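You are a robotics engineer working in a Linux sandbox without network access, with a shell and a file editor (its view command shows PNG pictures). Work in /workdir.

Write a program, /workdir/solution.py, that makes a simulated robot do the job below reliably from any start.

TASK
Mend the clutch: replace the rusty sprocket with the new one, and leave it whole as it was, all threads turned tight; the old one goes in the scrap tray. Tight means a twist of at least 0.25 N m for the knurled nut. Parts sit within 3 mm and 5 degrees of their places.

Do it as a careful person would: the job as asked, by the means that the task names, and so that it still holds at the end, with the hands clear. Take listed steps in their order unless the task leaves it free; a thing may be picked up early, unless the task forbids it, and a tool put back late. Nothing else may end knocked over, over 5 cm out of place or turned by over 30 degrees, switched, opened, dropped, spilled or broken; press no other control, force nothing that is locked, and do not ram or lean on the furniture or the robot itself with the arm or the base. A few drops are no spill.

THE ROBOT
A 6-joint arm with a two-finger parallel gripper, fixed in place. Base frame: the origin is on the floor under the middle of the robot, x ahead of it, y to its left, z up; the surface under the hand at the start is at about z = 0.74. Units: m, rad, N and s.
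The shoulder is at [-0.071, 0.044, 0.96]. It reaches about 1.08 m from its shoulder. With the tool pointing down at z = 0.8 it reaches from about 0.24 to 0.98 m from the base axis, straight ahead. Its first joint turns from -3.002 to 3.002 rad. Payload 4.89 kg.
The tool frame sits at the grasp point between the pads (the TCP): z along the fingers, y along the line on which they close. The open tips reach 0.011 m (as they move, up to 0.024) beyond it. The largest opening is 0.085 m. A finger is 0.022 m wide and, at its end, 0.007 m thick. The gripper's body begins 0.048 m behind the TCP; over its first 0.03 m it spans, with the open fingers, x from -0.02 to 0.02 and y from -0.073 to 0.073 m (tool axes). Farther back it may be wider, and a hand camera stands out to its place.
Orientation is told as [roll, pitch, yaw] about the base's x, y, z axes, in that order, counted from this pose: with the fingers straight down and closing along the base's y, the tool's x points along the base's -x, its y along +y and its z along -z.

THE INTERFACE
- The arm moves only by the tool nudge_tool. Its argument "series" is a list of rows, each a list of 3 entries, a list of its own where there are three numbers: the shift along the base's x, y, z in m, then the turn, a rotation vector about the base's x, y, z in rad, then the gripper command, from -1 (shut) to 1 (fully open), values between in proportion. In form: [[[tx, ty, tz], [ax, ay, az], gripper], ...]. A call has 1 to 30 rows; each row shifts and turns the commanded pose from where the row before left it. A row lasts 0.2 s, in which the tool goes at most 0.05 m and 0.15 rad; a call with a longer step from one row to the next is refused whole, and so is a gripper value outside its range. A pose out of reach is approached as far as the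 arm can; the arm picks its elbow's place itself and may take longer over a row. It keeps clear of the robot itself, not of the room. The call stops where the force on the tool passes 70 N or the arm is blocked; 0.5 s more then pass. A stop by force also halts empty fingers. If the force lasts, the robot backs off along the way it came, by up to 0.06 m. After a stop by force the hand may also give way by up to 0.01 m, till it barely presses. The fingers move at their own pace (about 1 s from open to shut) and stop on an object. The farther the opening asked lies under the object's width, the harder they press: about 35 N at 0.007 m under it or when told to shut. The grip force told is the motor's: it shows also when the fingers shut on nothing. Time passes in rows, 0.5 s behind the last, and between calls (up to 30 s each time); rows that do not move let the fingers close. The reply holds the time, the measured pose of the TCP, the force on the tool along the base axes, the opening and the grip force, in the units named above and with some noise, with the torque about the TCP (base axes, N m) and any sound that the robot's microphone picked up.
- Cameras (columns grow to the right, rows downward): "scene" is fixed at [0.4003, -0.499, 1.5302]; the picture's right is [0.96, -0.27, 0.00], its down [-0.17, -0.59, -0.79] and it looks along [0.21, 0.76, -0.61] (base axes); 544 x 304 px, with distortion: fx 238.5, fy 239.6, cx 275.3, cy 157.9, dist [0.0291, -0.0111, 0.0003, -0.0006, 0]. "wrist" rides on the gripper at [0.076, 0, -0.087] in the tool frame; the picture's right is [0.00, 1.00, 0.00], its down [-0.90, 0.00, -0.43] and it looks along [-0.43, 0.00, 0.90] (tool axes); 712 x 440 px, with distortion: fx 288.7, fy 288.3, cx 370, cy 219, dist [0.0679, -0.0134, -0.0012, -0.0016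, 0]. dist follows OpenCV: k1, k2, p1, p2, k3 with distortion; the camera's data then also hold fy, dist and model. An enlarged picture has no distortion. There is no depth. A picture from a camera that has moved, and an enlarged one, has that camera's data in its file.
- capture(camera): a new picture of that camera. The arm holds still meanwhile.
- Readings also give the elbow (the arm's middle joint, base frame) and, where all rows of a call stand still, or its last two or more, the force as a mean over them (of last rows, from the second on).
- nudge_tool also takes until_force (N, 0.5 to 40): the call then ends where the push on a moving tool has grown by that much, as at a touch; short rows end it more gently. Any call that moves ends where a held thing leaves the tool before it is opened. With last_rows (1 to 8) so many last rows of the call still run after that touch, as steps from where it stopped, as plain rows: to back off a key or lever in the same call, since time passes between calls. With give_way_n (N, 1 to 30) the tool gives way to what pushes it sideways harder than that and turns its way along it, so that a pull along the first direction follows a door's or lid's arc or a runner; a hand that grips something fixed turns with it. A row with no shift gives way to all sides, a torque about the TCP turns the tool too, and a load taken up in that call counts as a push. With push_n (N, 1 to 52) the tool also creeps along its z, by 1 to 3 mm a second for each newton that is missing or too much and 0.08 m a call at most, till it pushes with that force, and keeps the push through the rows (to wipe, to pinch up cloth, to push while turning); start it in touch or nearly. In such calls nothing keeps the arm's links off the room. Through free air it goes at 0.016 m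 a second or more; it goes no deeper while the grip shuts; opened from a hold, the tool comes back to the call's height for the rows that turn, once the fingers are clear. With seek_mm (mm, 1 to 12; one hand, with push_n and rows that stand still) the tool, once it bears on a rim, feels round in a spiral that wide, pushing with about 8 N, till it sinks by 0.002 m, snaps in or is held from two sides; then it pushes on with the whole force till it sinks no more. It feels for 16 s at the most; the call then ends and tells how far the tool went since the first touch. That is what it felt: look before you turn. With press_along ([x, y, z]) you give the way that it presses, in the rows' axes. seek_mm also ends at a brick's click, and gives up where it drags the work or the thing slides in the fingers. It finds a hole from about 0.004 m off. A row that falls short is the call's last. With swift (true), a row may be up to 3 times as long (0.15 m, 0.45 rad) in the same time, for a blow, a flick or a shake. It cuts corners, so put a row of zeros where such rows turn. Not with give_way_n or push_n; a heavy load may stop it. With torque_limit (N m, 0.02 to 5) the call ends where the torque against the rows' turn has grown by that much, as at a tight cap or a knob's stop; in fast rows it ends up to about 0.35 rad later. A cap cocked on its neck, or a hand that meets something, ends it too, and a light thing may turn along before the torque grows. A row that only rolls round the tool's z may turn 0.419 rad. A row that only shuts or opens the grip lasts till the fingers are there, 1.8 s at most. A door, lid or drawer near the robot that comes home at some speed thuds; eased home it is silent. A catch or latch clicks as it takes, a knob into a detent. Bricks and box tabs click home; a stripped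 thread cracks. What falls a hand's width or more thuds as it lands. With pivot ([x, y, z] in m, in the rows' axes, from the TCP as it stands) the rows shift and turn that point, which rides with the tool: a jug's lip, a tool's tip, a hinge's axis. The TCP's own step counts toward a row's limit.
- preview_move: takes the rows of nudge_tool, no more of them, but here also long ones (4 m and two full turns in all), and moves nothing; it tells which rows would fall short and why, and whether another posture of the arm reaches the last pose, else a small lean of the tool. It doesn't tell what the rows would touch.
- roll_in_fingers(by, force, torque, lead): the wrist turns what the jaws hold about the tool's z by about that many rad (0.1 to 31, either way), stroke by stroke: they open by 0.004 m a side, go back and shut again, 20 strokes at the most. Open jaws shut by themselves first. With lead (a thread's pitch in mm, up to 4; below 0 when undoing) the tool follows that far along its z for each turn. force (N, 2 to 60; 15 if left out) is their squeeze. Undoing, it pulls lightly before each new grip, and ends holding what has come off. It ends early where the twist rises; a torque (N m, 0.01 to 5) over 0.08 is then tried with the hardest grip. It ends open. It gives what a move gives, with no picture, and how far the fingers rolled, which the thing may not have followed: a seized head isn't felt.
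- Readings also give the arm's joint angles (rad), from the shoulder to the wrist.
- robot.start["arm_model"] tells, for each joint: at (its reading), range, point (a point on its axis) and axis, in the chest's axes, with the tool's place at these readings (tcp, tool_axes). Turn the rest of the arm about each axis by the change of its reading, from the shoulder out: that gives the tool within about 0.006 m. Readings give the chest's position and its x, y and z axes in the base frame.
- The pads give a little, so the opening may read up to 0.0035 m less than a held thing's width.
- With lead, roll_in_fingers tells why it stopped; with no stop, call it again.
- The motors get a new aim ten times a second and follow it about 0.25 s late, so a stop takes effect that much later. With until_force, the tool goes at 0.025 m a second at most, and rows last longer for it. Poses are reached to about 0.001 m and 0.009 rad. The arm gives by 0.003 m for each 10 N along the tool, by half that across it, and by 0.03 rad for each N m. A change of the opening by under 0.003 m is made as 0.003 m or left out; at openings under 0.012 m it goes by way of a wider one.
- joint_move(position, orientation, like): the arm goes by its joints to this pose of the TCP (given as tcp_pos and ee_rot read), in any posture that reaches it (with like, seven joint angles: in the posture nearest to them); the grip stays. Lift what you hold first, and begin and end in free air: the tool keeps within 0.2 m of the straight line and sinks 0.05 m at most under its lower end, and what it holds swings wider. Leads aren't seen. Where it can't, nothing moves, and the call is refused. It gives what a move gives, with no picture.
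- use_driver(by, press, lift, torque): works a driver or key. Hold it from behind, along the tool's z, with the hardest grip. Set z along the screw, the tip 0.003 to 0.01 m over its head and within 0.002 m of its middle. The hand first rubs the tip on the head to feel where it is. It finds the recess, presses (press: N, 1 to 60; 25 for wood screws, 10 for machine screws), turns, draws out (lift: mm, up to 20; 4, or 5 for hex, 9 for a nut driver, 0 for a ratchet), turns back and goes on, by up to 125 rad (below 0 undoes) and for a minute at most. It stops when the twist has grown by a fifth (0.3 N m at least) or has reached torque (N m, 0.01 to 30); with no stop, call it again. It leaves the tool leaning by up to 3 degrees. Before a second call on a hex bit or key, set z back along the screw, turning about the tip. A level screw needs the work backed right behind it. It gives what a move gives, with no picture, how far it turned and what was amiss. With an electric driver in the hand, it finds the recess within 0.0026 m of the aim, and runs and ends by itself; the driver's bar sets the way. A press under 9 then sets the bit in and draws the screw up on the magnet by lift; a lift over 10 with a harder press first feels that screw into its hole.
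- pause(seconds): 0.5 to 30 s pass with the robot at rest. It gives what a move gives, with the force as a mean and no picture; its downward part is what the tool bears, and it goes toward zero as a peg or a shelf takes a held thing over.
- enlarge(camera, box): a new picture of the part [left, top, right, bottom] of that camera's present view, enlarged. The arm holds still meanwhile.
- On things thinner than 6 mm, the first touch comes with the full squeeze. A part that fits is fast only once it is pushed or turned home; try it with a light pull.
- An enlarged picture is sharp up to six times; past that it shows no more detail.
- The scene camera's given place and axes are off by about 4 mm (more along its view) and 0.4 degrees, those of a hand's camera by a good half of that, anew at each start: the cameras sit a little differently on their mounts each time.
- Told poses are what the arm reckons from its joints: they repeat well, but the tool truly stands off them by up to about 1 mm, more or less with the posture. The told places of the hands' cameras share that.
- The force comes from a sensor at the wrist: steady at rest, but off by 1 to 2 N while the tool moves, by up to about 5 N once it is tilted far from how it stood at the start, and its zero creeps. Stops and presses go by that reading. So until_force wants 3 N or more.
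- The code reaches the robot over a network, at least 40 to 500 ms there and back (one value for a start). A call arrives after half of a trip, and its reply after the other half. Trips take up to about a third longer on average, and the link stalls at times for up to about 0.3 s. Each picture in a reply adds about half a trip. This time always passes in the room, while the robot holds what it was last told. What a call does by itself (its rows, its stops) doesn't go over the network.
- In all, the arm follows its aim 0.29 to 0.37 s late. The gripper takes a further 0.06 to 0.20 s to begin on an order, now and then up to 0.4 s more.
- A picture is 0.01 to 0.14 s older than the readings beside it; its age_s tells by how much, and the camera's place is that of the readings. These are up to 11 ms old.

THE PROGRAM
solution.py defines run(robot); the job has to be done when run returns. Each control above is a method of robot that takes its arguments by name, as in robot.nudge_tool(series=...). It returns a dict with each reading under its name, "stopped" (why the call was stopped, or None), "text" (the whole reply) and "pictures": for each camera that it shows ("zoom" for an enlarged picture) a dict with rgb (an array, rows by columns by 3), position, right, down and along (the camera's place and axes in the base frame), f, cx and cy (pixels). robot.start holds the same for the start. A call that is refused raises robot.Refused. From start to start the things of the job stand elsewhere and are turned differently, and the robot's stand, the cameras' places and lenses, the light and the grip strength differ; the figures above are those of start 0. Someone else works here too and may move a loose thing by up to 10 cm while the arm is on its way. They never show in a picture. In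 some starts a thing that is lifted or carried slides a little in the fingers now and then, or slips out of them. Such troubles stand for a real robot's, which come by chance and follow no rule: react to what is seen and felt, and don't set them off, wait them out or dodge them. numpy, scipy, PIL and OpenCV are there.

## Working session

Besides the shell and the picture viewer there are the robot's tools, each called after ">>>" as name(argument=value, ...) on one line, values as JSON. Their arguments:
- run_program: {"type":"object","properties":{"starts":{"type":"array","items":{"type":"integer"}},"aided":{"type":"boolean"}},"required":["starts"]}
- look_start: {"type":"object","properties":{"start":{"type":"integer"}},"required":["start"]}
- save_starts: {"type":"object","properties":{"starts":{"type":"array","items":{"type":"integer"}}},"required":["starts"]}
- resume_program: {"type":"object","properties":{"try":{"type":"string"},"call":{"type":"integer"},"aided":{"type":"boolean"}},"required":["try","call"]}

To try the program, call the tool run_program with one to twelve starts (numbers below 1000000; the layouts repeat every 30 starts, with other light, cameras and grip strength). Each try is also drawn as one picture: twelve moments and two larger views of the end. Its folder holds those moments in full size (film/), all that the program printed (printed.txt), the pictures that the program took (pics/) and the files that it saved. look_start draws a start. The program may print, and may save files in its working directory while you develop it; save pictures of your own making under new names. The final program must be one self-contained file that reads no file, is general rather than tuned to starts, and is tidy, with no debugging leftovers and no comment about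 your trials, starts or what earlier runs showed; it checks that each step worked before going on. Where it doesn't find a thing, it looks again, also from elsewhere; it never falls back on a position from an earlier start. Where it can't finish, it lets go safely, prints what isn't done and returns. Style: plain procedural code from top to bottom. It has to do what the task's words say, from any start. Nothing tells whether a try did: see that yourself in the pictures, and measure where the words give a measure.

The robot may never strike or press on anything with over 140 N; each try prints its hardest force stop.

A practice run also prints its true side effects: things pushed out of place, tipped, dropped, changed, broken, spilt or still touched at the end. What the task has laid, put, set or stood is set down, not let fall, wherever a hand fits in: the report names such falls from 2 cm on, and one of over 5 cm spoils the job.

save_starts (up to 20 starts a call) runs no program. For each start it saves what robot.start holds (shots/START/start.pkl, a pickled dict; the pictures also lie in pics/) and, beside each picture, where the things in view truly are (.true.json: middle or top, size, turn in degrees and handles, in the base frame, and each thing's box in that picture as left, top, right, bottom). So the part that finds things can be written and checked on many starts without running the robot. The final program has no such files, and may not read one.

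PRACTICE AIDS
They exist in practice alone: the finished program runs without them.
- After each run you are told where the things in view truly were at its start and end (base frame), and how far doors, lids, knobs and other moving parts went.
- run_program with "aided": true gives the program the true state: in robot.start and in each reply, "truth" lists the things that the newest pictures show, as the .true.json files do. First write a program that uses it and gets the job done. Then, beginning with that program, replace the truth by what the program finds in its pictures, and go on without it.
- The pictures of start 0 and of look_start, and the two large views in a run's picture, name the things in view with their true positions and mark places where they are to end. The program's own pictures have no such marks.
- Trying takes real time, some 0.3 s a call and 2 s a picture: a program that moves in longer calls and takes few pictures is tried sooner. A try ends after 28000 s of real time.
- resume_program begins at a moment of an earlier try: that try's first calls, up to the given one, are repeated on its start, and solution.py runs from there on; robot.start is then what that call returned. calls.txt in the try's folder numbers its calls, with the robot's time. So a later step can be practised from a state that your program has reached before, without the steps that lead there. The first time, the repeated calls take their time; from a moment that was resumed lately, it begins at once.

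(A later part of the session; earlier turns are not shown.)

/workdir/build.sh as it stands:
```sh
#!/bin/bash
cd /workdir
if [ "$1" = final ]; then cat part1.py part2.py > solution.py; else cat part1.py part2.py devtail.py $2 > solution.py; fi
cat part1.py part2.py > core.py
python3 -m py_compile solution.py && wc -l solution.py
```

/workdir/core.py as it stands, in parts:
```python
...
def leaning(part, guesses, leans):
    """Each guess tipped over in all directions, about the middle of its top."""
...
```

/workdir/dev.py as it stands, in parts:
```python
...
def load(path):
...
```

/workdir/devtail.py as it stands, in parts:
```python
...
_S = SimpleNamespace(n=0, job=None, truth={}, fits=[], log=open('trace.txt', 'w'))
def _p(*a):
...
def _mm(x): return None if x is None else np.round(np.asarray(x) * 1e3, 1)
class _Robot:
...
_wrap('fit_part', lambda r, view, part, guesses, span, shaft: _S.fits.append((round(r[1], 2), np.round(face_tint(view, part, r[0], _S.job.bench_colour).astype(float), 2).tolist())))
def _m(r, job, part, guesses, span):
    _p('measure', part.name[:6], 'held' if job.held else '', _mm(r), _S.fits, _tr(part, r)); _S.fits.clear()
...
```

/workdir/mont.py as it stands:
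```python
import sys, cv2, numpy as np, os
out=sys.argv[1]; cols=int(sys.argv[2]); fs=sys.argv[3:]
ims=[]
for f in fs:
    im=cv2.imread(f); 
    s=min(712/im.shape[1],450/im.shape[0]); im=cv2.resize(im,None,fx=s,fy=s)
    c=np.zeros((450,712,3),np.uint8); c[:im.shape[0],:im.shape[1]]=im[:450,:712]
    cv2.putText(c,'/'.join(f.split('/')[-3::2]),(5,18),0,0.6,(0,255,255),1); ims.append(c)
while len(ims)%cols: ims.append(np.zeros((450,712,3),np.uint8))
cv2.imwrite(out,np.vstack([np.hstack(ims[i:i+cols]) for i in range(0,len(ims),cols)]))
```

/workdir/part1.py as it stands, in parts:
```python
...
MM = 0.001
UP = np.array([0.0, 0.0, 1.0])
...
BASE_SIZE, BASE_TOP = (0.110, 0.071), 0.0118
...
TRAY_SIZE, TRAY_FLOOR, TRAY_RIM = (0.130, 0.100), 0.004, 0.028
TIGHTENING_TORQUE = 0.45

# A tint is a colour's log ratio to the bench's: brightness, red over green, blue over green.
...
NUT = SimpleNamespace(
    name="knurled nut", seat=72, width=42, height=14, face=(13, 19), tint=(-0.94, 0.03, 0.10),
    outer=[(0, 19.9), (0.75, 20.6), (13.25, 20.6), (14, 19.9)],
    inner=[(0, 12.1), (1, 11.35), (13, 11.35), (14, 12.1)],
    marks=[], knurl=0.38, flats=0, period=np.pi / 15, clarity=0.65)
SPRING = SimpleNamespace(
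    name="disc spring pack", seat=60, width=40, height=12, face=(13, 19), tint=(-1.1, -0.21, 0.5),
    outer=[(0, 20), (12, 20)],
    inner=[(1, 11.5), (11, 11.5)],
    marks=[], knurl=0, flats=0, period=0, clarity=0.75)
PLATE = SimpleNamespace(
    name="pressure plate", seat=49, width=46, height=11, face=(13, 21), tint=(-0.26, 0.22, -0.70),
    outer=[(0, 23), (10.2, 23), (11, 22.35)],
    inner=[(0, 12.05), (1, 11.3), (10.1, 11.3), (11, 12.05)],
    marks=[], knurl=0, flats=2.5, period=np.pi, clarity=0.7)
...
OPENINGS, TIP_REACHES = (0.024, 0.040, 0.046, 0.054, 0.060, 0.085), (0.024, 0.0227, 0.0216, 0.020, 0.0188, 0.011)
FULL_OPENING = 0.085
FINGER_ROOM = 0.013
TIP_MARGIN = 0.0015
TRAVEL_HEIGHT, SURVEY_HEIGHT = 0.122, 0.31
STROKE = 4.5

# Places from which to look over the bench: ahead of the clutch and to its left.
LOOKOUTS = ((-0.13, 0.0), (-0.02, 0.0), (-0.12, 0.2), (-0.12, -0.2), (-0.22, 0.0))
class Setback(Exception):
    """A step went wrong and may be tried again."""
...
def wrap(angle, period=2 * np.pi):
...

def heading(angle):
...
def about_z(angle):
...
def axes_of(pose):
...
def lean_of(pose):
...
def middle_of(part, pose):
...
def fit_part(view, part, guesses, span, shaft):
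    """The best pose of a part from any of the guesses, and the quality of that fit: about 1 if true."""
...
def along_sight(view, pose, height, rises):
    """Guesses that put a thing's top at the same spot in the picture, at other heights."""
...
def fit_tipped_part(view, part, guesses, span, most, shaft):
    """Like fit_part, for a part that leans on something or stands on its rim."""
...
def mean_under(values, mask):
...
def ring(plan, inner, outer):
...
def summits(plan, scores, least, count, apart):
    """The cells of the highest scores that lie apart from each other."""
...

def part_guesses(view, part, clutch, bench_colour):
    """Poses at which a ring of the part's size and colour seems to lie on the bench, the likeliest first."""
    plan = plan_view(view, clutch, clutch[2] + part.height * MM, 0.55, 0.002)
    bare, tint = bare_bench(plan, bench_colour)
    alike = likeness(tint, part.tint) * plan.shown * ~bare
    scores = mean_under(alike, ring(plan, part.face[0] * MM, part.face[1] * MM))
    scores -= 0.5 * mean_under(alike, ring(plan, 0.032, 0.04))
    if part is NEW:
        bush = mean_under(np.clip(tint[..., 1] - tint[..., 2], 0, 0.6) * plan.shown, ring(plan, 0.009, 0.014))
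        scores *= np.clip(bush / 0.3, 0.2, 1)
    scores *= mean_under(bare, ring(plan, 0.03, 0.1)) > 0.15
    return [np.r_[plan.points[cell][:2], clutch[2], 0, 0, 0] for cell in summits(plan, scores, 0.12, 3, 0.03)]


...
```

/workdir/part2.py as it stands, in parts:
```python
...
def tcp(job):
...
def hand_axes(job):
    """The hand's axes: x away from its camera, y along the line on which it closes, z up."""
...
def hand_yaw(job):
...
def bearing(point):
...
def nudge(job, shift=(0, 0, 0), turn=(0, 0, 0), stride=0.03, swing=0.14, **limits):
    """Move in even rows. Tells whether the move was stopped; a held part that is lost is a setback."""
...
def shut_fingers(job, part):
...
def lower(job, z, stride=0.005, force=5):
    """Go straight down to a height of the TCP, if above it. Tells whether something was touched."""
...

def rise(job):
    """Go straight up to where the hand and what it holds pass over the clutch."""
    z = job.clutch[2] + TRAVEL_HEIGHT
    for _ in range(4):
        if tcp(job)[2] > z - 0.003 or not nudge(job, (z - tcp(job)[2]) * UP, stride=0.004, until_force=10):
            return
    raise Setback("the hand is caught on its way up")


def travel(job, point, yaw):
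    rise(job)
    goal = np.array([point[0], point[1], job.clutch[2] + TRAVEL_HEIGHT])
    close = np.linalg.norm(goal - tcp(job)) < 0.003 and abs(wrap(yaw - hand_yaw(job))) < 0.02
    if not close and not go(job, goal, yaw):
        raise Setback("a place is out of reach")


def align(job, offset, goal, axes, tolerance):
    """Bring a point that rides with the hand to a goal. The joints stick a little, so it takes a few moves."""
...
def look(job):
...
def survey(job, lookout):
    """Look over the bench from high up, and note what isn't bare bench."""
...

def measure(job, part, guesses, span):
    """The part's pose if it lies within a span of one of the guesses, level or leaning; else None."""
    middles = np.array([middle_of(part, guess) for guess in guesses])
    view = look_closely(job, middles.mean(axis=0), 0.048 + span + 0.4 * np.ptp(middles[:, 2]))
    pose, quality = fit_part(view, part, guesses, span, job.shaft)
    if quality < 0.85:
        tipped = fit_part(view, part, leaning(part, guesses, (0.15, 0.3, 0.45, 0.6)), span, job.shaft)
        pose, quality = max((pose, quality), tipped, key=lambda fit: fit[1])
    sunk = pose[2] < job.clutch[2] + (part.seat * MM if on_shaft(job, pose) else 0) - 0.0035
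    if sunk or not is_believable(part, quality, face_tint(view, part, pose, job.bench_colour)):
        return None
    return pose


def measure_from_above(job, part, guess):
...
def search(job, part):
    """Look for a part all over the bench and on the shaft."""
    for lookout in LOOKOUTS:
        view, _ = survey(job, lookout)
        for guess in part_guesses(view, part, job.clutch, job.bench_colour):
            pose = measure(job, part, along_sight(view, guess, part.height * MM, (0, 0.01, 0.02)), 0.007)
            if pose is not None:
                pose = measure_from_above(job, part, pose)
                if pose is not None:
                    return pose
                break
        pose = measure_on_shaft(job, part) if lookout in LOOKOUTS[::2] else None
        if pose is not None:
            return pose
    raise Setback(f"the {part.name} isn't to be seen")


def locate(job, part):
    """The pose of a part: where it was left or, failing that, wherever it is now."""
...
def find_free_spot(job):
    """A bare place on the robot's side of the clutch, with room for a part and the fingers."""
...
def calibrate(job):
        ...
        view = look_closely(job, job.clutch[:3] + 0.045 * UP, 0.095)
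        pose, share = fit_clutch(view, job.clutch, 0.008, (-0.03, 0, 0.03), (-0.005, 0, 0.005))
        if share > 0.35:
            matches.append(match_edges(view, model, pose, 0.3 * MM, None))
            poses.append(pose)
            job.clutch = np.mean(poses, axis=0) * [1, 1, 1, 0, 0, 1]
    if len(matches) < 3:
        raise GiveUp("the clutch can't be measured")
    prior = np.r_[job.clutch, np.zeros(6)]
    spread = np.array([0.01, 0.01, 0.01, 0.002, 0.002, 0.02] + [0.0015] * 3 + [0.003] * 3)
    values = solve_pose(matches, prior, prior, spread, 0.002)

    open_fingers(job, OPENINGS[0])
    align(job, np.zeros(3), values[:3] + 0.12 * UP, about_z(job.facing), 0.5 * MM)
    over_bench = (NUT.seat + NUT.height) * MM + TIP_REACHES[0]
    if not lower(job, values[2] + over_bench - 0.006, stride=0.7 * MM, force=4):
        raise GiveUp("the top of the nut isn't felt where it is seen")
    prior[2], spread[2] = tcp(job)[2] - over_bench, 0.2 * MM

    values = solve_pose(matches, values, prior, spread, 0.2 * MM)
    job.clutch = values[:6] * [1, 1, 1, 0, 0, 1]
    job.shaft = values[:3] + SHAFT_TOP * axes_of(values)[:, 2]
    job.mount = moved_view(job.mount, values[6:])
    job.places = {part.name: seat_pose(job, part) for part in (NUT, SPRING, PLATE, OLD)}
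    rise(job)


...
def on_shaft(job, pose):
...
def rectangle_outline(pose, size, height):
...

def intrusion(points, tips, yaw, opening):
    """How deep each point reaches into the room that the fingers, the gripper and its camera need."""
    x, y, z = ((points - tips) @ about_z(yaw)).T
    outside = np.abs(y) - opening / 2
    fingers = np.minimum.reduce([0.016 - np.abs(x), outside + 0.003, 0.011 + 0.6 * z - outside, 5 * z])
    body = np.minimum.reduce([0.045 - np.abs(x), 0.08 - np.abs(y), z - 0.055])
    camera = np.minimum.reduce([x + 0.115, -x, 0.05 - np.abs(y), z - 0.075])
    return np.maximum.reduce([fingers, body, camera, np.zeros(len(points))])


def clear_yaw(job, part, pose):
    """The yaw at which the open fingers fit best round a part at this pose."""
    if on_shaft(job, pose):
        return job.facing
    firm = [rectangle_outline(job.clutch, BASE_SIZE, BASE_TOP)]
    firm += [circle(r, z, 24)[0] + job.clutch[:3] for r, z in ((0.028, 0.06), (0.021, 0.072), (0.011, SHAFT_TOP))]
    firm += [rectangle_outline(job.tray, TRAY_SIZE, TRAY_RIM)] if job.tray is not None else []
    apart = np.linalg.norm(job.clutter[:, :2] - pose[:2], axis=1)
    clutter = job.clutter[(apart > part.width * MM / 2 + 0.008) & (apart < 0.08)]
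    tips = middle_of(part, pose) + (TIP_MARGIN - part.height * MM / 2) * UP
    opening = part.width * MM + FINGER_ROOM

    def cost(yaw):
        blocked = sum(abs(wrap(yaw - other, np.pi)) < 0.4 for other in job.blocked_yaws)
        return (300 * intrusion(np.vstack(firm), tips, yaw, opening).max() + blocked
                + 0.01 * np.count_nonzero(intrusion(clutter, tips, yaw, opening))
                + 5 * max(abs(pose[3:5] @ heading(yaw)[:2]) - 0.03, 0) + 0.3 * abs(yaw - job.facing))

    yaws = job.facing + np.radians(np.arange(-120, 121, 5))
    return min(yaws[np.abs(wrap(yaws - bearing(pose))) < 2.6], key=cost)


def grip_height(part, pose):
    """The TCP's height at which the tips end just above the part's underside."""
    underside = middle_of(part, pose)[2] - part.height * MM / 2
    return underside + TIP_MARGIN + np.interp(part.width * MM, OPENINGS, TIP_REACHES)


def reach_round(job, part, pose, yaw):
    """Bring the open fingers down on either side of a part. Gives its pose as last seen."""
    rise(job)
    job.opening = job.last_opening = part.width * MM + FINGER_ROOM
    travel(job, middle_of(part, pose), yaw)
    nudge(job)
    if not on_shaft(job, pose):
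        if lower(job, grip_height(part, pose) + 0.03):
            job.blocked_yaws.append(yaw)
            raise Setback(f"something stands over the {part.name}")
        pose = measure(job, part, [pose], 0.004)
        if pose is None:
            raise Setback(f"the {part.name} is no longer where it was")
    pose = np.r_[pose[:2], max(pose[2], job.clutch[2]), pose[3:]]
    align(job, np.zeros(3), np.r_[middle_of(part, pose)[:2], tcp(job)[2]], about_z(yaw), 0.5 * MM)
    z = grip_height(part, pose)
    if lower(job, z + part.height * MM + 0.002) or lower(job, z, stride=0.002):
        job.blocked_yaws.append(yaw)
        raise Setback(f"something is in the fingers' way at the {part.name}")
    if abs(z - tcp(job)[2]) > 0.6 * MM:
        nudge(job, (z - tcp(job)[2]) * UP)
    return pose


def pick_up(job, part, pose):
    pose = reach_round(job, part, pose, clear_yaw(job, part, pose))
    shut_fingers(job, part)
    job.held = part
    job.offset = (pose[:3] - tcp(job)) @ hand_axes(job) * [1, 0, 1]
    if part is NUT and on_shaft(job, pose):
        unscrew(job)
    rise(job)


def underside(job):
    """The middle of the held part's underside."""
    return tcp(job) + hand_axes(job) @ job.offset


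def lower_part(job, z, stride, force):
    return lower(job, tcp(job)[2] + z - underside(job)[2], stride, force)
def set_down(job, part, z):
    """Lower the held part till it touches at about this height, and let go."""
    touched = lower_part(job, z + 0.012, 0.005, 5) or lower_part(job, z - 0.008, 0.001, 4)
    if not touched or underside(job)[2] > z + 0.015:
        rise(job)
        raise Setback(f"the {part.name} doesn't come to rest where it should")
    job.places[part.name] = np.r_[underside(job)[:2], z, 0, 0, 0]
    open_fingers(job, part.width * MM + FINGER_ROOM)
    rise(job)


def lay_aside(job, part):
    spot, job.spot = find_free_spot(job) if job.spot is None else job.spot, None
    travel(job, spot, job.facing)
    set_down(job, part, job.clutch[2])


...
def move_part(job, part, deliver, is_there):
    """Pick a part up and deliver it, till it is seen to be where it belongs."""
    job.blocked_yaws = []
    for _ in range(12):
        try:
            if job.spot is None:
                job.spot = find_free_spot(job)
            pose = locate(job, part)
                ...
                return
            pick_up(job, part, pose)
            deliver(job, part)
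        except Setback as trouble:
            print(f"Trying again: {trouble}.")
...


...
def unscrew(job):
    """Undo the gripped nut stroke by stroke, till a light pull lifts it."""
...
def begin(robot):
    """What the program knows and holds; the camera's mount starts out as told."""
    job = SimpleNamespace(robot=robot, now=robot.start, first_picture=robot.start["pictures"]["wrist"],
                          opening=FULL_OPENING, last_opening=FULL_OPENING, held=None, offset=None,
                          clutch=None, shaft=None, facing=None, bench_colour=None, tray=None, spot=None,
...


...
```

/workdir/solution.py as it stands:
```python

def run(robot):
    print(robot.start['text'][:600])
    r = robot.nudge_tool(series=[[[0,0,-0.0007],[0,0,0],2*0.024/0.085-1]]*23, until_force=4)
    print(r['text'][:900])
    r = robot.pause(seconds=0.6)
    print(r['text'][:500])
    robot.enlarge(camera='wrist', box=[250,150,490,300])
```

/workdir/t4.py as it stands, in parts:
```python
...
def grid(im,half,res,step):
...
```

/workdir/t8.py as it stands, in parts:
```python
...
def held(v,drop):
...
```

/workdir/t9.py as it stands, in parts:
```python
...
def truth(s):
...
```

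```bash
cd /workdir && python3 - <<'EOF'
p=open('part1.py').read()
def rep(a,b):
    global p
    assert p.count(a)==1,(p.count(a),a)
    p=p.replace(a,b)
rep('''def part_guesses(view''','''def large_things(plan, bare):
    """The cells that show something much larger than the tray: the leaflet, the floor, the furniture."""
    inside = ndimage.distance_transform_edt(~ndimage.binary_opening(bare, np.ones((5, 5)))) * plan.cell > 0.065
    return ndimage.distance_transform_edt(~inside) * plan.cell < 0.065


def part_guesses(view''')
rep("    scores *= mean_under(bare, ring(plan, 0.03, 0.1)) > 0.15\n","    scores *= np.where(large_things(plan, bare), 0.25, 1)\n")
rep("summits(plan, scores, 0.12, 3, 0.03)]","summits(plan, scores, 0.1, 3, 0.04)]")
rep("TIGHTENING_TORQUE = 0.45\n","LEAFLET_FOOT, LEAFLET_SLOPE = 0.05, 1.38\nTIGHTENING_TORQUE = 0.45\n")
open('part1.py','w').write(p)

p=open('part2.py').read()
rep('''def rise(job):
    """Go straight up to where the hand and what it holds pass over the clutch."""
    z = job.clutch[2] + TRAVEL_HEIGHT
''','''def sag(job):
    """How far a held part that leans reaches below the middle of its underside."""
    return job.held.width * MM / 2 * np.linalg.norm((hand_axes(job) @ job.held_axis)[:2]) if job.held else 0.0


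def rise(job):
    """Go straight up to where the hand and what it holds pass over the clutch."""
    z = job.clutch[2] + TRAVEL_HEIGHT + sag(job)
''')
rep('''    goal = np.array([point[0], point[1], job.clutch[2] + TRAVEL_HEIGHT])
    close = np.linalg.norm(goal - tcp(job)) < 0.003 and abs(wrap(yaw - hand_yaw(job))) < 0.02
''','''    goal = np.array([point[0], point[1], job.clutch[2] + TRAVEL_HEIGHT + sag(job)])
    close = np.linalg.norm(goal - tcp(job)) < 0.003 and np.abs(about_z(yaw) - hand_axes(job)).max() < 0.02
''')
rep('''def measure(job, part, guesses, span):
    """The part's pose if it lies within a span of one of the guesses, level or leaning; else None."""
''','''def measure(job, part, guesses, span, most_lean=0.68):
    """The part's pose if it lies within a span of one of the guesses, level or leaning; else None."""
''')
rep('''        tipped = fit_part(view, part, leaning(part, guesses, (0.15, 0.3, 0.45, 0.6)), span, job.shaft)
''','''        tipped = fit_tipped_part(view, part, guesses, span, most_lean, job.shaft)
''')
rep('''            pose = measure(job, part, along_sight(view, guess, part.height * MM, (0, 0.01, 0.02)), 0.007)
            if pose is not None:
                pose = measure_from_above(job, part, pose)
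                if pose is not None:
''','''            pose = measure(job, part, along_sight(view, guess, part.height * MM, (0, 0.015)), 0.018, np.pi / 2)
            if pose is not None:
                pose = pose if lean_of(pose) > STEEP else measure_from_above(job, part, pose)
                if pose is not None:
''')
rep('''    prior = np.r_[job.clutch, np.zeros(6)]
    spread = np.array([0.01, 0.01, 0.01, 0.002, 0.002, 0.02] + [0.0015] * 3 + [0.003] * 3)
''','''    prior = np.r_[job.clutch, np.zeros(6)]
    spread = np.array([0.01, 0.01, 0.05 * MM, 0.002, 0.002, 0.02] + [0.0015] * 3 + [0.003] * 3)
''')
rep("values[:3] + 0.12 * UP, about_z(job.facing), 0.5 * MM)","values[:3] + TRAVEL_HEIGHT * UP, about_z(job.facing), 0.5 * MM)")
rep("values[2] + over_bench - 0.006, stride","values[2] + over_bench - 0.008, stride")
rep("    prior[2], spread[2] = tcp(job)[2] - over_bench, 0.2 * MM\n","    prior[2] = tcp(job)[2] - over_bench\n")
rep('''def intrusion(points''','''def leaflet_face(job):
    """Points of a slope behind the clutch, as near as the leaflet may stand."""
    left, z = (grid.ravel() for grid in np.meshgrid(np.arange(-0.3, 0.3, 0.015), np.arange(0, 0.25, 0.015)))
    return np.column_stack([LEAFLET_FOOT + z / LEAFLET_SLOPE, left, z]) @ about_z(job.facing).T + job.clutch[:3]


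def intrusion(points''')
rep("    firm = [rectangle_outline(job.clutch, BASE_SIZE, BASE_TOP)]\n","    firm = [rectangle_outline(job.clutch, BASE_SIZE, BASE_TOP), leaflet_face(job)]\n")
rep("    tips = middle_of(part, pose) + (TIP_MARGIN - part.height * MM / 2) * UP\n","    tips = np.r_[middle_of(part, pose)[:2], grip_height(part, pose) - tip_reach(part)]\n")
a=p.index('def grip_height('); b=p.index('def underside(job)')
p=p[:a]+'''def reach_round(job, part, pose, yaw):
    """Bring the open fingers down on either side of a part. Gives its pose as last seen."""
    rise(job)
    job.opening = job.last_opening = part.width * MM + FINGER_ROOM
    travel(job, middle_of(part, pose), yaw)
    nudge(job)
    if not on_shaft(job, pose) and lean_of(pose) < STEEP:
        if lower(job, grip_height(part, pose) + 0.03):
            job.blocked_yaws.append(yaw)
            raise Setback(f"something stands over the {part.name}")
        pose = measure(job, part, [pose], 0.004)
        if pose is None:
            raise Setback(f"the {part.name} is no longer where it was")
    pose = np.r_[pose[:2], max(pose[2], job.clutch[2]), pose[3:]]
    align(job, np.zeros(3), np.r_[middle_of(part, pose)[:2], tcp(job)[2]], about_z(yaw), 0.5 * MM)
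    z = grip_height(part, pose)
    if lower(job, z + part.height * MM + 0.002) or lower(job, z, stride=0.002):
        z = tcp(job)[2] + 0.002
        if z - tip_reach(part) > middle_of(part, pose)[2] + part.height * MM / 2 - 0.004:
            job.blocked_yaws.append(yaw)
            raise Setback(f"something is in the fingers' way at the {part.name}")
    if abs(z - tcp(job)[2]) > 0.6 * MM:
        nudge(job, (z - tcp(job)[2]) * UP)
    return pose


def hold(job, part, pose):
    """Note how a part lies in the fingers."""
    job.held = part
    job.offset = (pose[:3] - tcp(job)) @ hand_axes(job)
    job.held_axis = axes_of(pose)[:, 2] @ hand_axes(job)


def pick_up(job, part, pose):
    pose = reach_round(job, part, pose, clear_yaw(job, part, pose))
    shut_fingers(job, part)
    hold(job, part, pose)
    if part is NUT and on_shaft(job, pose):
        unscrew(job)
    rise(job)


'''+p[b:]
rep('''def clear_yaw(job''','''def tip_reach(part):
    return np.interp(part.width * MM, OPENINGS, TIP_REACHES)


def grip_height(part, pose):
    """The TCP's height at which the tips end just above a part's underside, or well below its middle."""
    depth = part.height * MM / 2 - TIP_MARGIN + 0.005 * np.sin(lean_of(pose))
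    return middle_of(part, pose)[2] - depth + tip_reach(part)


def clear_yaw(job''')
rep('''    touched = lower_part(job, z + 0.012, 0.005, 5) or lower_part(job, z - 0.008, 0.001, 4)
    if not touched or underside(job)[2] > z + 0.015:
''','''    touched = lower_part(job, z + sag(job) + 0.012, 0.005, 5) or lower_part(job, z - 0.008, 0.001, 4)
    if not touched or underside(job)[2] > z + sag(job) + 0.015:
''')
rep('''    spot, job.spot = find_free_spot(job) if job.spot is None else job.spot, None
    travel(job, spot, job.facing)
    set_down''','''    """Lay the held part on the bench. One that stands on its rim is tipped, the hand leaning off the leaflet."""
    spot, job.spot = find_free_spot(job) if job.spot is None else job.spot, None
    lean = np.arctan2(job.held_axis[0], job.held_axis[2])
    lean = wrap(lean, np.pi)
    tilt = np.clip(lean, -0.95, 0.95) - lean
    travel(job, spot, job.facing if tilt <= 0 else job.facing + np.copysign(2.0, wrap(bearing(spot) - job.facing)))
    if tilt:
        nudge(job, turn=tilt * hand_axes(job)[:, 1])
    set_down''')
p=p.replace('''    lean = np.arctan2(job.held_axis[0], job.held_axis[2])
    lean = wrap(lean, np.pi)
''','''    lean = wrap(np.arctan2(job.held_axis[0], job.held_axis[2]), np.pi)
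''')
rep("        job.offset = (pose[:3] - tcp(job)) @ hand_axes(job)\n        twist","        hold(job, part, pose)\n        twist")
rep('''            deliver(job, part)
''','''            (lay_aside if lean_of(pose) > 0.2 else deliver)(job, part)
''')
rep("held=None, offset=None,","held=None, offset=None, held_axis=None,")
open('part2.py','w').write(p)
p=open('part1.py').read()
rep("STROKE = 4.5\n","STROKE = 4.5\nSTEEP = 0.6\n")
open('part1.py','w').write(p)

p=open('devtail.py').read()
rep("def _m(r, job, part, guesses, span):","def _m(r, job, part, guesses, span, *a):")
open('devtail.py','w').write(p)
EOF
cat > drops.py <<'EOF'

def _resume(robot, path):
    r = _Robot(robot)
    pic = r.capture(camera='wrist')
    r.start = dict(robot.start, pictures=pic['pictures'])
    job = begin(r)
    vars(job).update(_pickle.load(open(path, 'rb')))
    job.opening = job.last_opening = float(robot.start['width'])
    return job

def _truth(job, part):
    look(job)
    t = _S.truth.get(part.name)
    return None if t is None else (_mm((np.array(t['centre']) - job.clutch[:3]) @ about_z(job.facing)), t['tilt'])

def drop_test(job, part, rng):
    job.spot = job.spot if job.spot is not None else find_free_spot(job)
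    pick_up(job, part, locate(job, part))
    ang = rng.uniform(1.6, 4.7); d = rng.uniform(0.015, 0.08)
    u = about_z(job.facing) @ heading(ang) * rng.choice([-1, 1])
    at = job.shaft + about_z(job.facing) @ heading(ang) * d
    travel(job, at - u * 0.05 * (abs(np.cos(ang)) < 0.8 or u @ heading(job.facing) > 0), job.facing)
    g0, g1 = -1, 2 * (part.width * MM + 0.004) / FULL_OPENING - 1
    s = [float(x) for x in u * rng.uniform(0.005, 0.02)]; w = [0, 0, float(rng.uniform(-.12, .12))]
    job.now = job.robot.nudge_tool(series=[[s, w, g0]] * 1 + [[s, w, g1]] * 3)
    job.held = None; job.opening = job.last_opening = part.width * MM + 0.004
    job.now = job.robot.pause(seconds=2)
    survey(job, LOOKOUTS[0])
    _p('DROPPED', part.name, round(ang, 2), round(d, 3), _truth(job, part))
    t0 = _S.n
    move_part(job, part, lay_aside, is_laid_aside)
    _p('RECOVERED', part.name, _S.n - t0, _truth(job, part))
EOF
grep -n "==" runs/021_start11/trace.txt; python3 -c "
import pickle;print(pickle.load(open('runs/021_start11/job.pkl','rb')))"
```

```text
8:#17 == knurled nut lay_aside 29.8
23:#67 == disc spring pack lay_aside 167.6
30:#83 == pressure plate lay_aside 202.2
38:#101 == rusty sprocket lay_in_tray 240.8
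46:#118 == new sprocket put_on_shaft 275.2
58:#140 == pressure plate put_on_shaft 318.0
67:#159 == disc spring pack put_on_shaft 355.7
76:#180 == knurled nut put_on_shaft 393.0
93:#251 == rusty sprocket lay_in_tray 549.6
{'clutch': array([ 0.48024897,  0.60032459,  0.74038353,  0.        , -0.        ,
        3.13842075]), 'shaft': array([0.48023264, 0.60027898, 0.82188351]), 'facing': np.float64(1.5681792581643847), 'bench_colour': array([116.41574, 122.29432, 117.67417], dtype=float32), 'mount': namespace(position=array([-0.07342002,  0.0006832 ,  0.08920082]), axes=array([[ 2.69744652e-03,  9.03064843e-01,  4.29495766e-01],
       [ 9.99995680e-01, -2.93763142e-03, -1.03757024e-04],
       [ 1.16800094e-03,  4.29494190e-01, -9.03068866e-01]]))}
```

```bash
cd /workdir && cat drops.py > x.py && cat >> x.py <<'EOF'

def run(robot):
    job = _resume(robot, '/workdir/runs/021_start11/job.pkl')
    rng = np.random.default_rng(1)
    try:
        for part in (NUT, SPRING, PLATE) * 3:
            drop_test(job, part, rng)
    except (GiveUp, Setback) as e:
        print('END', e)
EOF
./build.sh dev x.py
```

```text
1245 solution.py
```

>>> resume_program(try="021_start11", call=118, aided=true)

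```text
start 11: the program ran to its end; ended at 1199 s after 503 calls; force stops 0; side effects: sc press on the floor; picture: runs/023_start11/film.png
truly, at the start (base frame, m): new sprocket middle [0.67, 0.57, 0.764], turned 0.0 degrees; pressure plate middle [0.48, 0.6, 0.794], turned 0.0 degrees; disc spring pack middle [0.48, 0.6, 0.806], turned 0.0 degrees; knurled nut middle [0.48, 0.6, 0.819], turned 0.0 degrees; rusty sprocket middle [0.48, 0.6, 0.785], turned 0.0 degrees; scrap tray top [0.348, 0.528, 0.744], turned 14.0 degrees
truly, at the end (base frame, m): 
Trying again: the pressure plate isn't to be seen.
Trying again: the pressure plate is no longer where it was.
Trying again: the pressure plate isn't to be seen.
Trying again: the pressure plate isn't to be seen.
Trying again: the pressure plate is no longer where it was.
Trying again: the fingers didn't close on the pressure plate.
Trying again: the pressure plate isn't to be seen.
Trying again: the pressure plate isn't to be seen.
Trying again: the pressure plate isn't to be seen.
Trying again: the pressure plate isn't to be seen.
Trying again: the pressure plate isn't to be seen.
Trying again: the pressure plate is no longer where it was.
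END the pressure plate can't be brought to its place
```

```bash
cd /workdir; grep -vE " tray " runs/023_start11/trace.txt | cut -c1-210 | head -90
```

```text
#3 spot [558.2 432.3 740.4]
#5 guesses knurle [array([498.2, 484.3]), array([568.2, 508.3]), array([438.2, 572.3])]
#6 measure knurle  [498.7 486.9 740.6   3.9  -3.7 168.3] [(1.17, [-0.54, 0.06, 0.07])] ('true-', array([0.6, 0.9, 0.6]), 0)
#8 measure knurle  [498.1 486.8 740.1   0.9   0.8 168.7] [(1.21, [-0.8, 0.04, 0.1])] ('true-', array([0.1, 0.8, 0.1]), 0)
#11 measure knurle  [498.7 486.6 740.1  -1.3  -1.1 168.4] [(1.17, [-0.94, 0.03, 0.12])] ('true-', array([0.7, 0.6, 0.1]), 0)
#15 picked knurle [ -0.   -0.4 -24. ] 0.0422
#17    nudge [481.9 550.6 862.9] [-0.002, -0.002, 1.393] F [-0.1, 0.0, 0.0] T [0.0, -0.03, 0.0] 0.0459  ['heard: thud'] 
#21 DROPPED knurled nut 3.19 0.077 (array([-95.3, -14. ,   6.6]), 0)
#21 == knurled nut lay_aside 307.9
#23 measure knurle  None [(0.16, [-0.65, -0.01, 0.0]), (0.23, [-0.86, 0.05, 0.08])] 
#25 guesses knurle [array([494.2, 504.3]), array([576.2, 522.3]), array([436.2, 574.3])]
#26 measure knurle  [494.3 505.6 740.3   2.2  -1.9 140.5] [(1.13, [-0.47, 0.06, 0.07])] ('true-', array([0.3, 0.6, 0.3]), 0)
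#28 measure knurle  [494.3 505.7 740.1   1.6  -0.3 140.2] [(1.25, [-0.83, 0.04, 0.1])] ('true-', array([0.3, 0.7, 0.1]), 0)
#29 RECOVERED knurled nut 7 (array([-95.3, -14. ,   6.6]), 0)
#31 guesses disc s [array([574.2, 514.3]), array([452.2, 580.3])]
#32 measure disc s  [576.6 516.3 738.3   2.3  -5.4  -0.1] [(1.07, [-0.63, -0.16, 0.44])] ('true-', array([ 0.5,  0.2, -1.7]), 0)
#34 measure disc s  [575.9 516.6 739.2   1.6  -0.7  -6.7] [(1.19, [-0.93, -0.19, 0.47])] ('true-', array([-0.1,  0.6, -0.8]), 0)
#37 measure disc s  [575.9 516.6 739.5   0.4   0.3  -7.3] [(1.2, [-1.01, -0.22, 0.51])] ('true-', array([-0.1,  0.6, -0.5]), 0)
#44 picked disc s [ -0.3  -0.1 -24. ] 0.0401
#50 DROPPED disc spring pack 2.91 0.069 (array([-93.4,  31. ,   5.6]), 0)
#50 == disc spring pack lay_aside 351.5
#52 measure disc s  None [(0.01, [0.01, -0.04, 0.01]), (0.01, [0.05, -0.03, 0.0])] 
#54 guesses disc s [array([450.2, 506.3]), array([452.2, 578.3])]
#55 measure disc s  [448.7 508.1 738.5   2.5  -1.9  -0. ] [(1.07, [-0.63, -0.16, 0.44])] ('true-', array([-0.4,  1.1, -1.5]), 0)
#57 measure disc s  [448.7 507.9 739.3   0.5   0.4  -6. ] [(1.16, [-0.86, -0.18, 0.47])] ('true-', array([-0.3,  0.9, -0.7]), 0)
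#58 RECOVERED disc spring pack 7 (array([-93.4,  31. ,   5.6]), 0)
#60 guesses pressu [array([442.2, 428.3]), array([346.2, 528.3]), array([480.2, 616.3])]
#61 measure pressu  [440.6 428.7 739.8  30.5  34.9  -2.6] [(0.88, [-0.04, 0.26, -0.76])] ('true-', array([-0.2,  0.6, -0.7]), 0)
#63 measure pressu  [441.2 428.4 739.7   5.5  -2.  -12.8] [(1.14, [0.01, 0.25, -0.77])] ('true-', array([ 0.2,  0.3, -0.8]), 0)
#66 measure pressu  [441.2 428.5 739.9   1.6   0.5  -8.2] [(1.22, [-0.26, 0.25, -0.73])] ('true-', array([ 0.2,  0.5, -0.6]), 0)
#73 picked pressu [ -0.1   0.6 -23.6] 0.0459
#79 DROPPED pressure plate 1.69 0.064 (array([131.3, 141.6,   5.6]), 180)
#79 == pressure plate lay_aside 395.3
#81 measure pressu  None [(0.01, [0.03, -0.01, 0.01]), (0.01, [0.03, -0.02, 0.01])] 
#83 guesses pressu [array([344.2, 524.3]), array([346.2, 726.3]), array([482.2, 614.3])]
#84 measure pressu  None [(0.32, [-0.46, 0.46, -0.2]), (0.32, [-0.46, 0.47, -0.19])] 
#85 measure pressu  None [(0.57, [-0.28, 0.29, -0.21]), (0.56, [-0.29, 0.29, -0.21])] 
#86 measure pressu  None [(0.6, [-0.35, 0.28, -0.18]), (0.59, [-0.34, 0.28, -0.18])] 
#88 measure pressu  None [(0.14, [-0.27, 0.15, 0.17]), (0.36, [-0.34, 0.27, -0.16])] 
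#90 guesses pressu [array([344.2, 726.3]), array([344.2, 526.3]), array([480.2, 606.3])]
#91 measure pressu  [342.6 727.8 748.7   4.3   3.2 201.4] [(0.65, [-0.2, 0.29, -0.2]), (0.47, [-0.2, 0.29, -0.2])] ('true-', array([ 3.6, -4.2,  8.2]), 180)
#93 measure pressu  [338.5 731.6 742.8   4.1   7.7 204.1] [(0.62, [-0.27, 0.28, -0.2]), (0.59, [-0.27, 0.28, -0.2])] ('true-', array([-0.4, -0.4,  2.3]), 180)
#94 RECOVERED pressure plate 14 (array([131.3, 141.6,   5.6]), 180)
#96 measure knurle  [494.2 505.5 740.1  -0.8   1.  140.2] [(1.23, [-0.81, 0.05, 0.1])] ('true-', array([0.2, 0.5, 0.1]), 0)
#96 yaw 45
#100 measure knurle  [494.3 505.7 740.6  -3.6  -0.4 140.2] [(1.2, [-1.03, 0.05, 0.1])] ('true-', array([0.3, 0.7, 0.6]), 0)
#104 picked knurle [  0.7  -0.1 -23.6] 0.0415
#110 DROPPED knurled nut 2.54 0.044 (array([-76.4,  22. ,  15.6]), 149)
#110 == knurled nut lay_aside 452.0
#112 measure knurle  None [(0.09, [-0.03, -0.03, 0.01]), (0.12, [-0.09, -0.02, 0.01])] 
#114 guesses knurle [array([460.2, 526.3]), array([436.2, 494.3]), array([480.2, 602.3])]
#115 measure knurle  [ 457.1  521.3  750.3 -488.9  217.2   16. ] [(0.29, [-1.02, 0.03, 0.15]), (0.9, [-1.03, 0.01, 0.16])] ('true-', array([0.5, 0.5, 0.4]), 149)
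#117 measure knurle  [ 456.8  521.4  750.2 -488.7  218.1   16.6] [(1.06, [-1.18, -0.01, 0.2])] ('true-', array([0.2, 0.6, 0.3]), 149)
#117 yaw -30
#121 measure knurle  [ 457.   521.2  750.7 -488.   218.9   17.1] [(1.03, [-1.13, -0.02, 0.19])] ('true-', array([0.4, 0.5, 0.7]), 149)
#125 picked knurle [ -3.5  -0.7 -20.5] 0.0415
#128    nudge [558.2 432.8 771. ] [0.005, 0.002, 1.566] F [0.1, -0.4, -0.4] T [0.09, -0.02, 0.01] 0.0415 row 16: touch   
#132 spot [573.2 513.3 740.4]
#134 measure knurle  [557.  430.  740.    0.2  -1.8 158.6] [(1.1, [-0.75, 0.07, 0.09])] ('true-', array([ -1.,  -3., -10.]), 148)
#135 RECOVERED knurled nut 24 (array([-167.1,  -78.2,   16.6]), 148)
#137 measure disc s  [449.1 504.9 739.1   0.7  -1.3  -5.6] [(1.15, [-1.01, -0.2, 0.48])] ('true-', array([ 0.1,  0.9, -0.9]), 0)
#137 yaw -60
#141 measure disc s  [449.4 504.9 739.6   2.1  -1.6  -5.7] [(1.18, [-1.0, -0.18, 0.46])] ('true-', array([ 0.4,  0.9, -0.4]), 0)
#147 picked disc s [ -0.2   0.  -24.7] 0.0394
#153 DROPPED disc spring pack 2.23 0.032 (array([-96.4,  31. ,   5.6]), 0)
#153 == disc spring pack lay_aside 534.6
#155 measure disc s  None [(0.02, [0.04, -0.02, 0.01]), (0.02, [0.03, -0.02, 0.01])] 
#157 guesses disc s [array([392.2, 450.3]), array([554.2, 430.3]), array([452.2, 580.3])]
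#158 measure disc s  [390.6 451.3 738.8  -2.9   2.6   0.5] [(1.05, [-0.73, -0.14, 0.44])] ('true-', array([-58.4, -52.7,  -1.2]), 0)
#160 measure disc s  [391.  451.1 739.3   1.6   0.4  -0. ] [(1.15, [-0.92, -0.14, 0.47])] ('true-', array([-58. , -52.9,  -0.7]), 0)
#161 RECOVERED disc spring pack 7 (array([-96.4,  31. ,   5.6]), 0)
#163 measure pressu  [338.8 733.2 739.2   6.1  -0.5 199.2] [(0.67, [-0.28, 0.29, -0.19]), (0.6, [-0.28, 0.28, -0.2])] ('true-', array([-0.2,  1.2, -1.3]), 180)
#166 measure pressu  [338.7 732.7 740.3  43.   -1.2 195. ] [(0.69, [-0.4, 0.28, -0.19]), (0.74, [-0.39, 0.27, -0.19])] ('true-', array([-0.3,  0.5, -0.2]), 180)
#171 picked pressu [  0.   -0.2 -23.1] 0.0452
#173    nudge [571.1 592.8 863.5] [-0.005, 0.0, 1.609] F [-0.1, -0.1, -0.2] T [-0.01, -0.02, -0.02] 0.0507  ['heard: thud'] 
#175    nudge [ 481.1  470.7 1049.9] [0.002, 0.002, 1.574] F [-0.2, 0.4, -1.1] T [-0.06, -0.04, -0.01] 0.0853  ['heard: thud, thud, thud'] 
#177 DROPPED pressure plate 4.64 0.078 (array([131.3, 141.6,   5.6]), 180)
#177 == pressure plate lay_aside 575.8
#179 measure pressu  None [(0.01, [-0.11, -0.02, 0.01]), (0.02, [-0.12, -0.02, 0.01])] 
#181 guesses pressu [array([344.2, 524.3]), array([482.2, 616.3]), array([672.2, 572.3])]
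#182 measure pressu  None [(0.34, [-0.36, 0.47, -0.19]), (0.28, [-0.36, 0.47, -0.19])] 
#183 measure pressu  [ 480.5  615.2  745.4   73.1    6.8 1340.6] [(0.64, [-0.37, 0.28, -0.18]), (0.66, [-0.37, 0.28, -0.18])] ('true-', array([ 141.5, -117.2,    4.9]), 180)
#185 measure pressu  None [(0.35, [-0.42, 0.28, -0.17]), (0.5, [-0.4, 0.27, -0.16])] 
#187 measure pressu  None [(0.12, [-0.28, 0.14, 0.05]), (0.36, [-0.28, 0.26, -0.17])] 
#189 guesses pressu [array([344.2, 526.3]), array([480.2, 606.3]), array([670.2, 572.3])]
#190 measure pressu  None [(0.37, [-0.42, 0.47, -0.18]), (0.35, [-0.43, 0.46, -0.19])] 
#191 measure pressu  [ 480.5  606.7  746.    28.4   -0.6 1178.3] [(0.7, [-0.29, 0.28, -0.17]), (0.58, [-0.29, 0.27, -0.18])] ('true-', array([ 141.5, -125.5,    5.5]), 180)
#193 measure pressu  None [(0.57, [-0.37, 0.25, -0.18]), (0.74, [-0.37, 0.26, -0.17])] 
#195 guesses pressu [array([340.2, 524.3]), array([496.2, 614.3]), array([678.2, 574.3])]
#196 measure pressu  None [(0.33, [-0.46, 0.48, -0.19]), (0.32, [-0.46, 0.48, -0.18])] 
```

View /workdir/runs/023_start11/film.png

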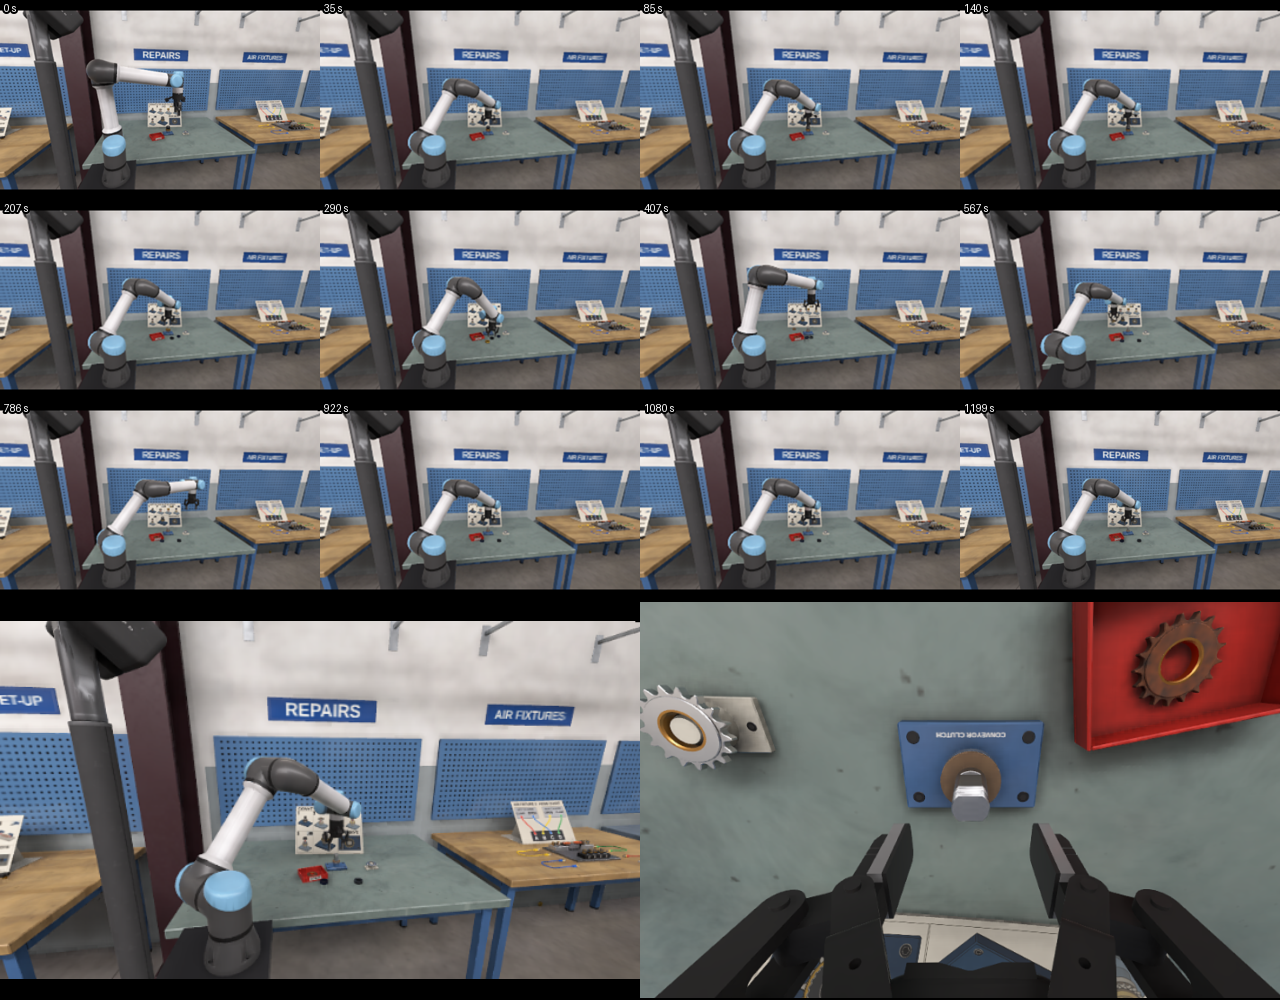

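```bash
cd /workdir && grep -l -E "left the tool|slipped|thud" runs/*/printed.txt runs/*/trace.txt 2>/dev/null; for f in $(grep -l -E "left the tool" runs/0[01]*/printed.txt); do echo $f; grep -B3 -A2 "left the tool" $f | cut -c1-230 | head -14; done; ls runs/023_start11/pics | grep zoom | sed -n 1,60p | tr '\n' ' '
```

```text
runs/009_start0/printed.txt
runs/010_start0/printed.txt
runs/011_start0/printed.txt
runs/021_start1/printed.txt
runs/021_start1/trace.txt
runs/023_start11/trace.txt
runs/009_start0/printed.txt
rel [0, 0, 0] | [0.4302, 0.6002, 0.8026] [-0.002, 0.0, 1.571] F [0.72, -0.42, 0.09] T [0.01, 0.09, 0.02] w 0.066 0.0  
rel [0, 0, 0] | [0.6107, 0.4703, 0.7638] [0.0, 0.0, 1.571] F [1.04, -0.78, 0.57] T [0.09, 0.17, 0.02] w 0.046 33.9  
rel [0, 0, 0.03] | [0.6104, 0.47, 0.7935] [0.0, 0.002, 1.571] F [0.4, -0.8, -0.8] T [0.11, 0.04, -0.02] w 0.046 34.0  
go [0.6104, 0.47, 0.86] | [0.6105, 0.4702, 0.8609] [-0.005, -0.002, 1.571] F [0.9, -0.9, 0.2] T [0.13, 0.11, 0.01] w 0.0276 1.7 stopped in row 2: the held thing left the tool; the commanded pose is now the measured one 
   T [('new sp', [0.43, 0.6, 0.785], 0.0, 0), ('pressu', [0.612, 0.471, 0.746], 0.0, 0), ('disc s', [0.53, 0.47, 0.746], 0.0, 0), ('knurle', [0.45, 0.47, 0.747], 130.0, 0), ('rusty ', [0.276, 0.563, 0.748], 0.0, 0)]
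try 0.001 0 0 [0.4304, 0.5998, 0.8507] [-0.002, -0.002, 1.571]
runs/010_start0/printed.txt
rel [0, 0, 0] | [0.6134, 0.4722, 0.7745] [-0.008, 0.0, 1.567] F [-1.7, -1.2, 21.4] T [-0.2, 0.13, -0.02] w 0.0 24.8  
go [0.612, 0.471, 0.86] | [0.6104, 0.4693, 0.842] [0.005, -0.002, 1.567] F [0.5, -0.4, -0.7] T [0.06, 0.06, 0.0] w 0.0 28.2 stopped in row 3: the held thing left the tool; the commanded pose is now the measured one 
   T [('new sp', [0.43, 0.6, 0.785], 0.0, 0), ('pressu', [0.616, 0.475, 0.746], -1.0, 0), ('disc s', [0.53, 0.47, 0.746], 0.0, 0), ('knurle', [0.45, 0.47, 0.747], 130.0, 0), ('rusty ', [0.276, 0.563, 0.748], 0.0, 0)]
try rep 0.001 0 0 [0.4318, 0.5997, 0.8483] [0.004, 0.0, 1.567]
154_zoom.json 154_zoom.png 156_zoom.json 156_zoom.png 159_zoom.json 159_zoom.png 173_zoom.json 173_zoom.png 176_zoom.json 176_zoom.png 178_zoom.json 178_zoom.png 182_zoom.json 182_zoom.png 185_zoom.json 185_zoom.png 188_zoom.json 188_zoom.png 204_zoom.json 204_zoom.png 207_zoom.json 207_zoom.png 209_zoom.json 209_zoom.png 214_zoom.json 214_zoom.png 216_zoom.json 216_zoom.png 219_zoom.json 219_zoom.png 235_zoom.json 235_zoom.png 238_zoom.json 238_zoom.png 239_zoom.json 239_zoom.png 240_zoom.json 240_zoom.png 243_zoom.json 243_zoom.png 246_zoom.json 246_zoom.png 248_zoom.json 248_zoom.png 251_zoom.json 251_zoom.png 256_zoom.json 256_zoom.png 269_zoom.json 269_zoom.png 272_zoom.json 272_zoom.png 274_zoom.json 274_zoom.png 278_zoom.json 278_zoom.png 292_zoom.json 292_zoom.png 295_zoom.json 295_zoom.png 
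```

```bash
cd /workdir/runs/023_start11/pics; python3 ../../../mont.py /workdir/m.png 3 219_zoom.png 239_zoom.png 248_zoom.png 272_zoom.png 278_zoom.png 240_zoom.png 2>&1 | tail -1; cd /workdir; grep -B8 -A3 "slipped\|thud" runs/011_start0/printed.txt | cut -c1-200 | head -40; grep -c "slipped\|thud" runs/011_start0/printed.txt; grep -E "^6[3-7] " runs/021_start1/calls.txt
```

```text
start | [0.6104, 0.47, 0.8603] [-0.003, 0.0, 1.571] F [0.7, -1.2, -0.8] T [0.16, 0.06, 0.0] w 0.046 33.8  
go [0.612, 0.471, 0.86] | [0.6117, 0.4707, 0.8602] [-0.003, -0.002, 1.571] F [0.3, -0.9, 0.3] T [0.1, 0.03, 0.01] w 0.0601 0.1  ['heard: thud']
   T [('new sp', [0.43, 0.6, 0.785], 0.0, 0), ('pressu', [0.594, 0.475, 0.746], -1.0, 0), ('disc s', [0.53, 0.47, 0.746], 0.0, 0), ('knurle', [0.45, 0.47, 0.747], 130.0, 0), ('rusty ', [0.276, 0.563, 
go [0.612, 0.471, 0.8033] | [0.6123, 0.4712, 0.8036] [0.003, -0.003, 1.57] F [0.5, -0.6, 0.1] T [0.07, 0.04, 0.02] w 0.0601 0.0  
   T [('new sp', [0.43, 0.6, 0.785], 0.0, 0), ('pressu', [0.594, 0.475, 0.746], -1.0, 0), ('disc s', [0.53, 0.47, 0.746], 0.0, 0), ('knurle', [0.45, 0.47, 0.747], 130.0, 0), ('rusty ', [0.276, 0.563, 
1
63 138.5 s nudge_tool
64 140.9 s nudge_tool
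65 142.6 s nudge_tool
66 145.2 s nudge_tool
67 146.8 s nudge_tool
```

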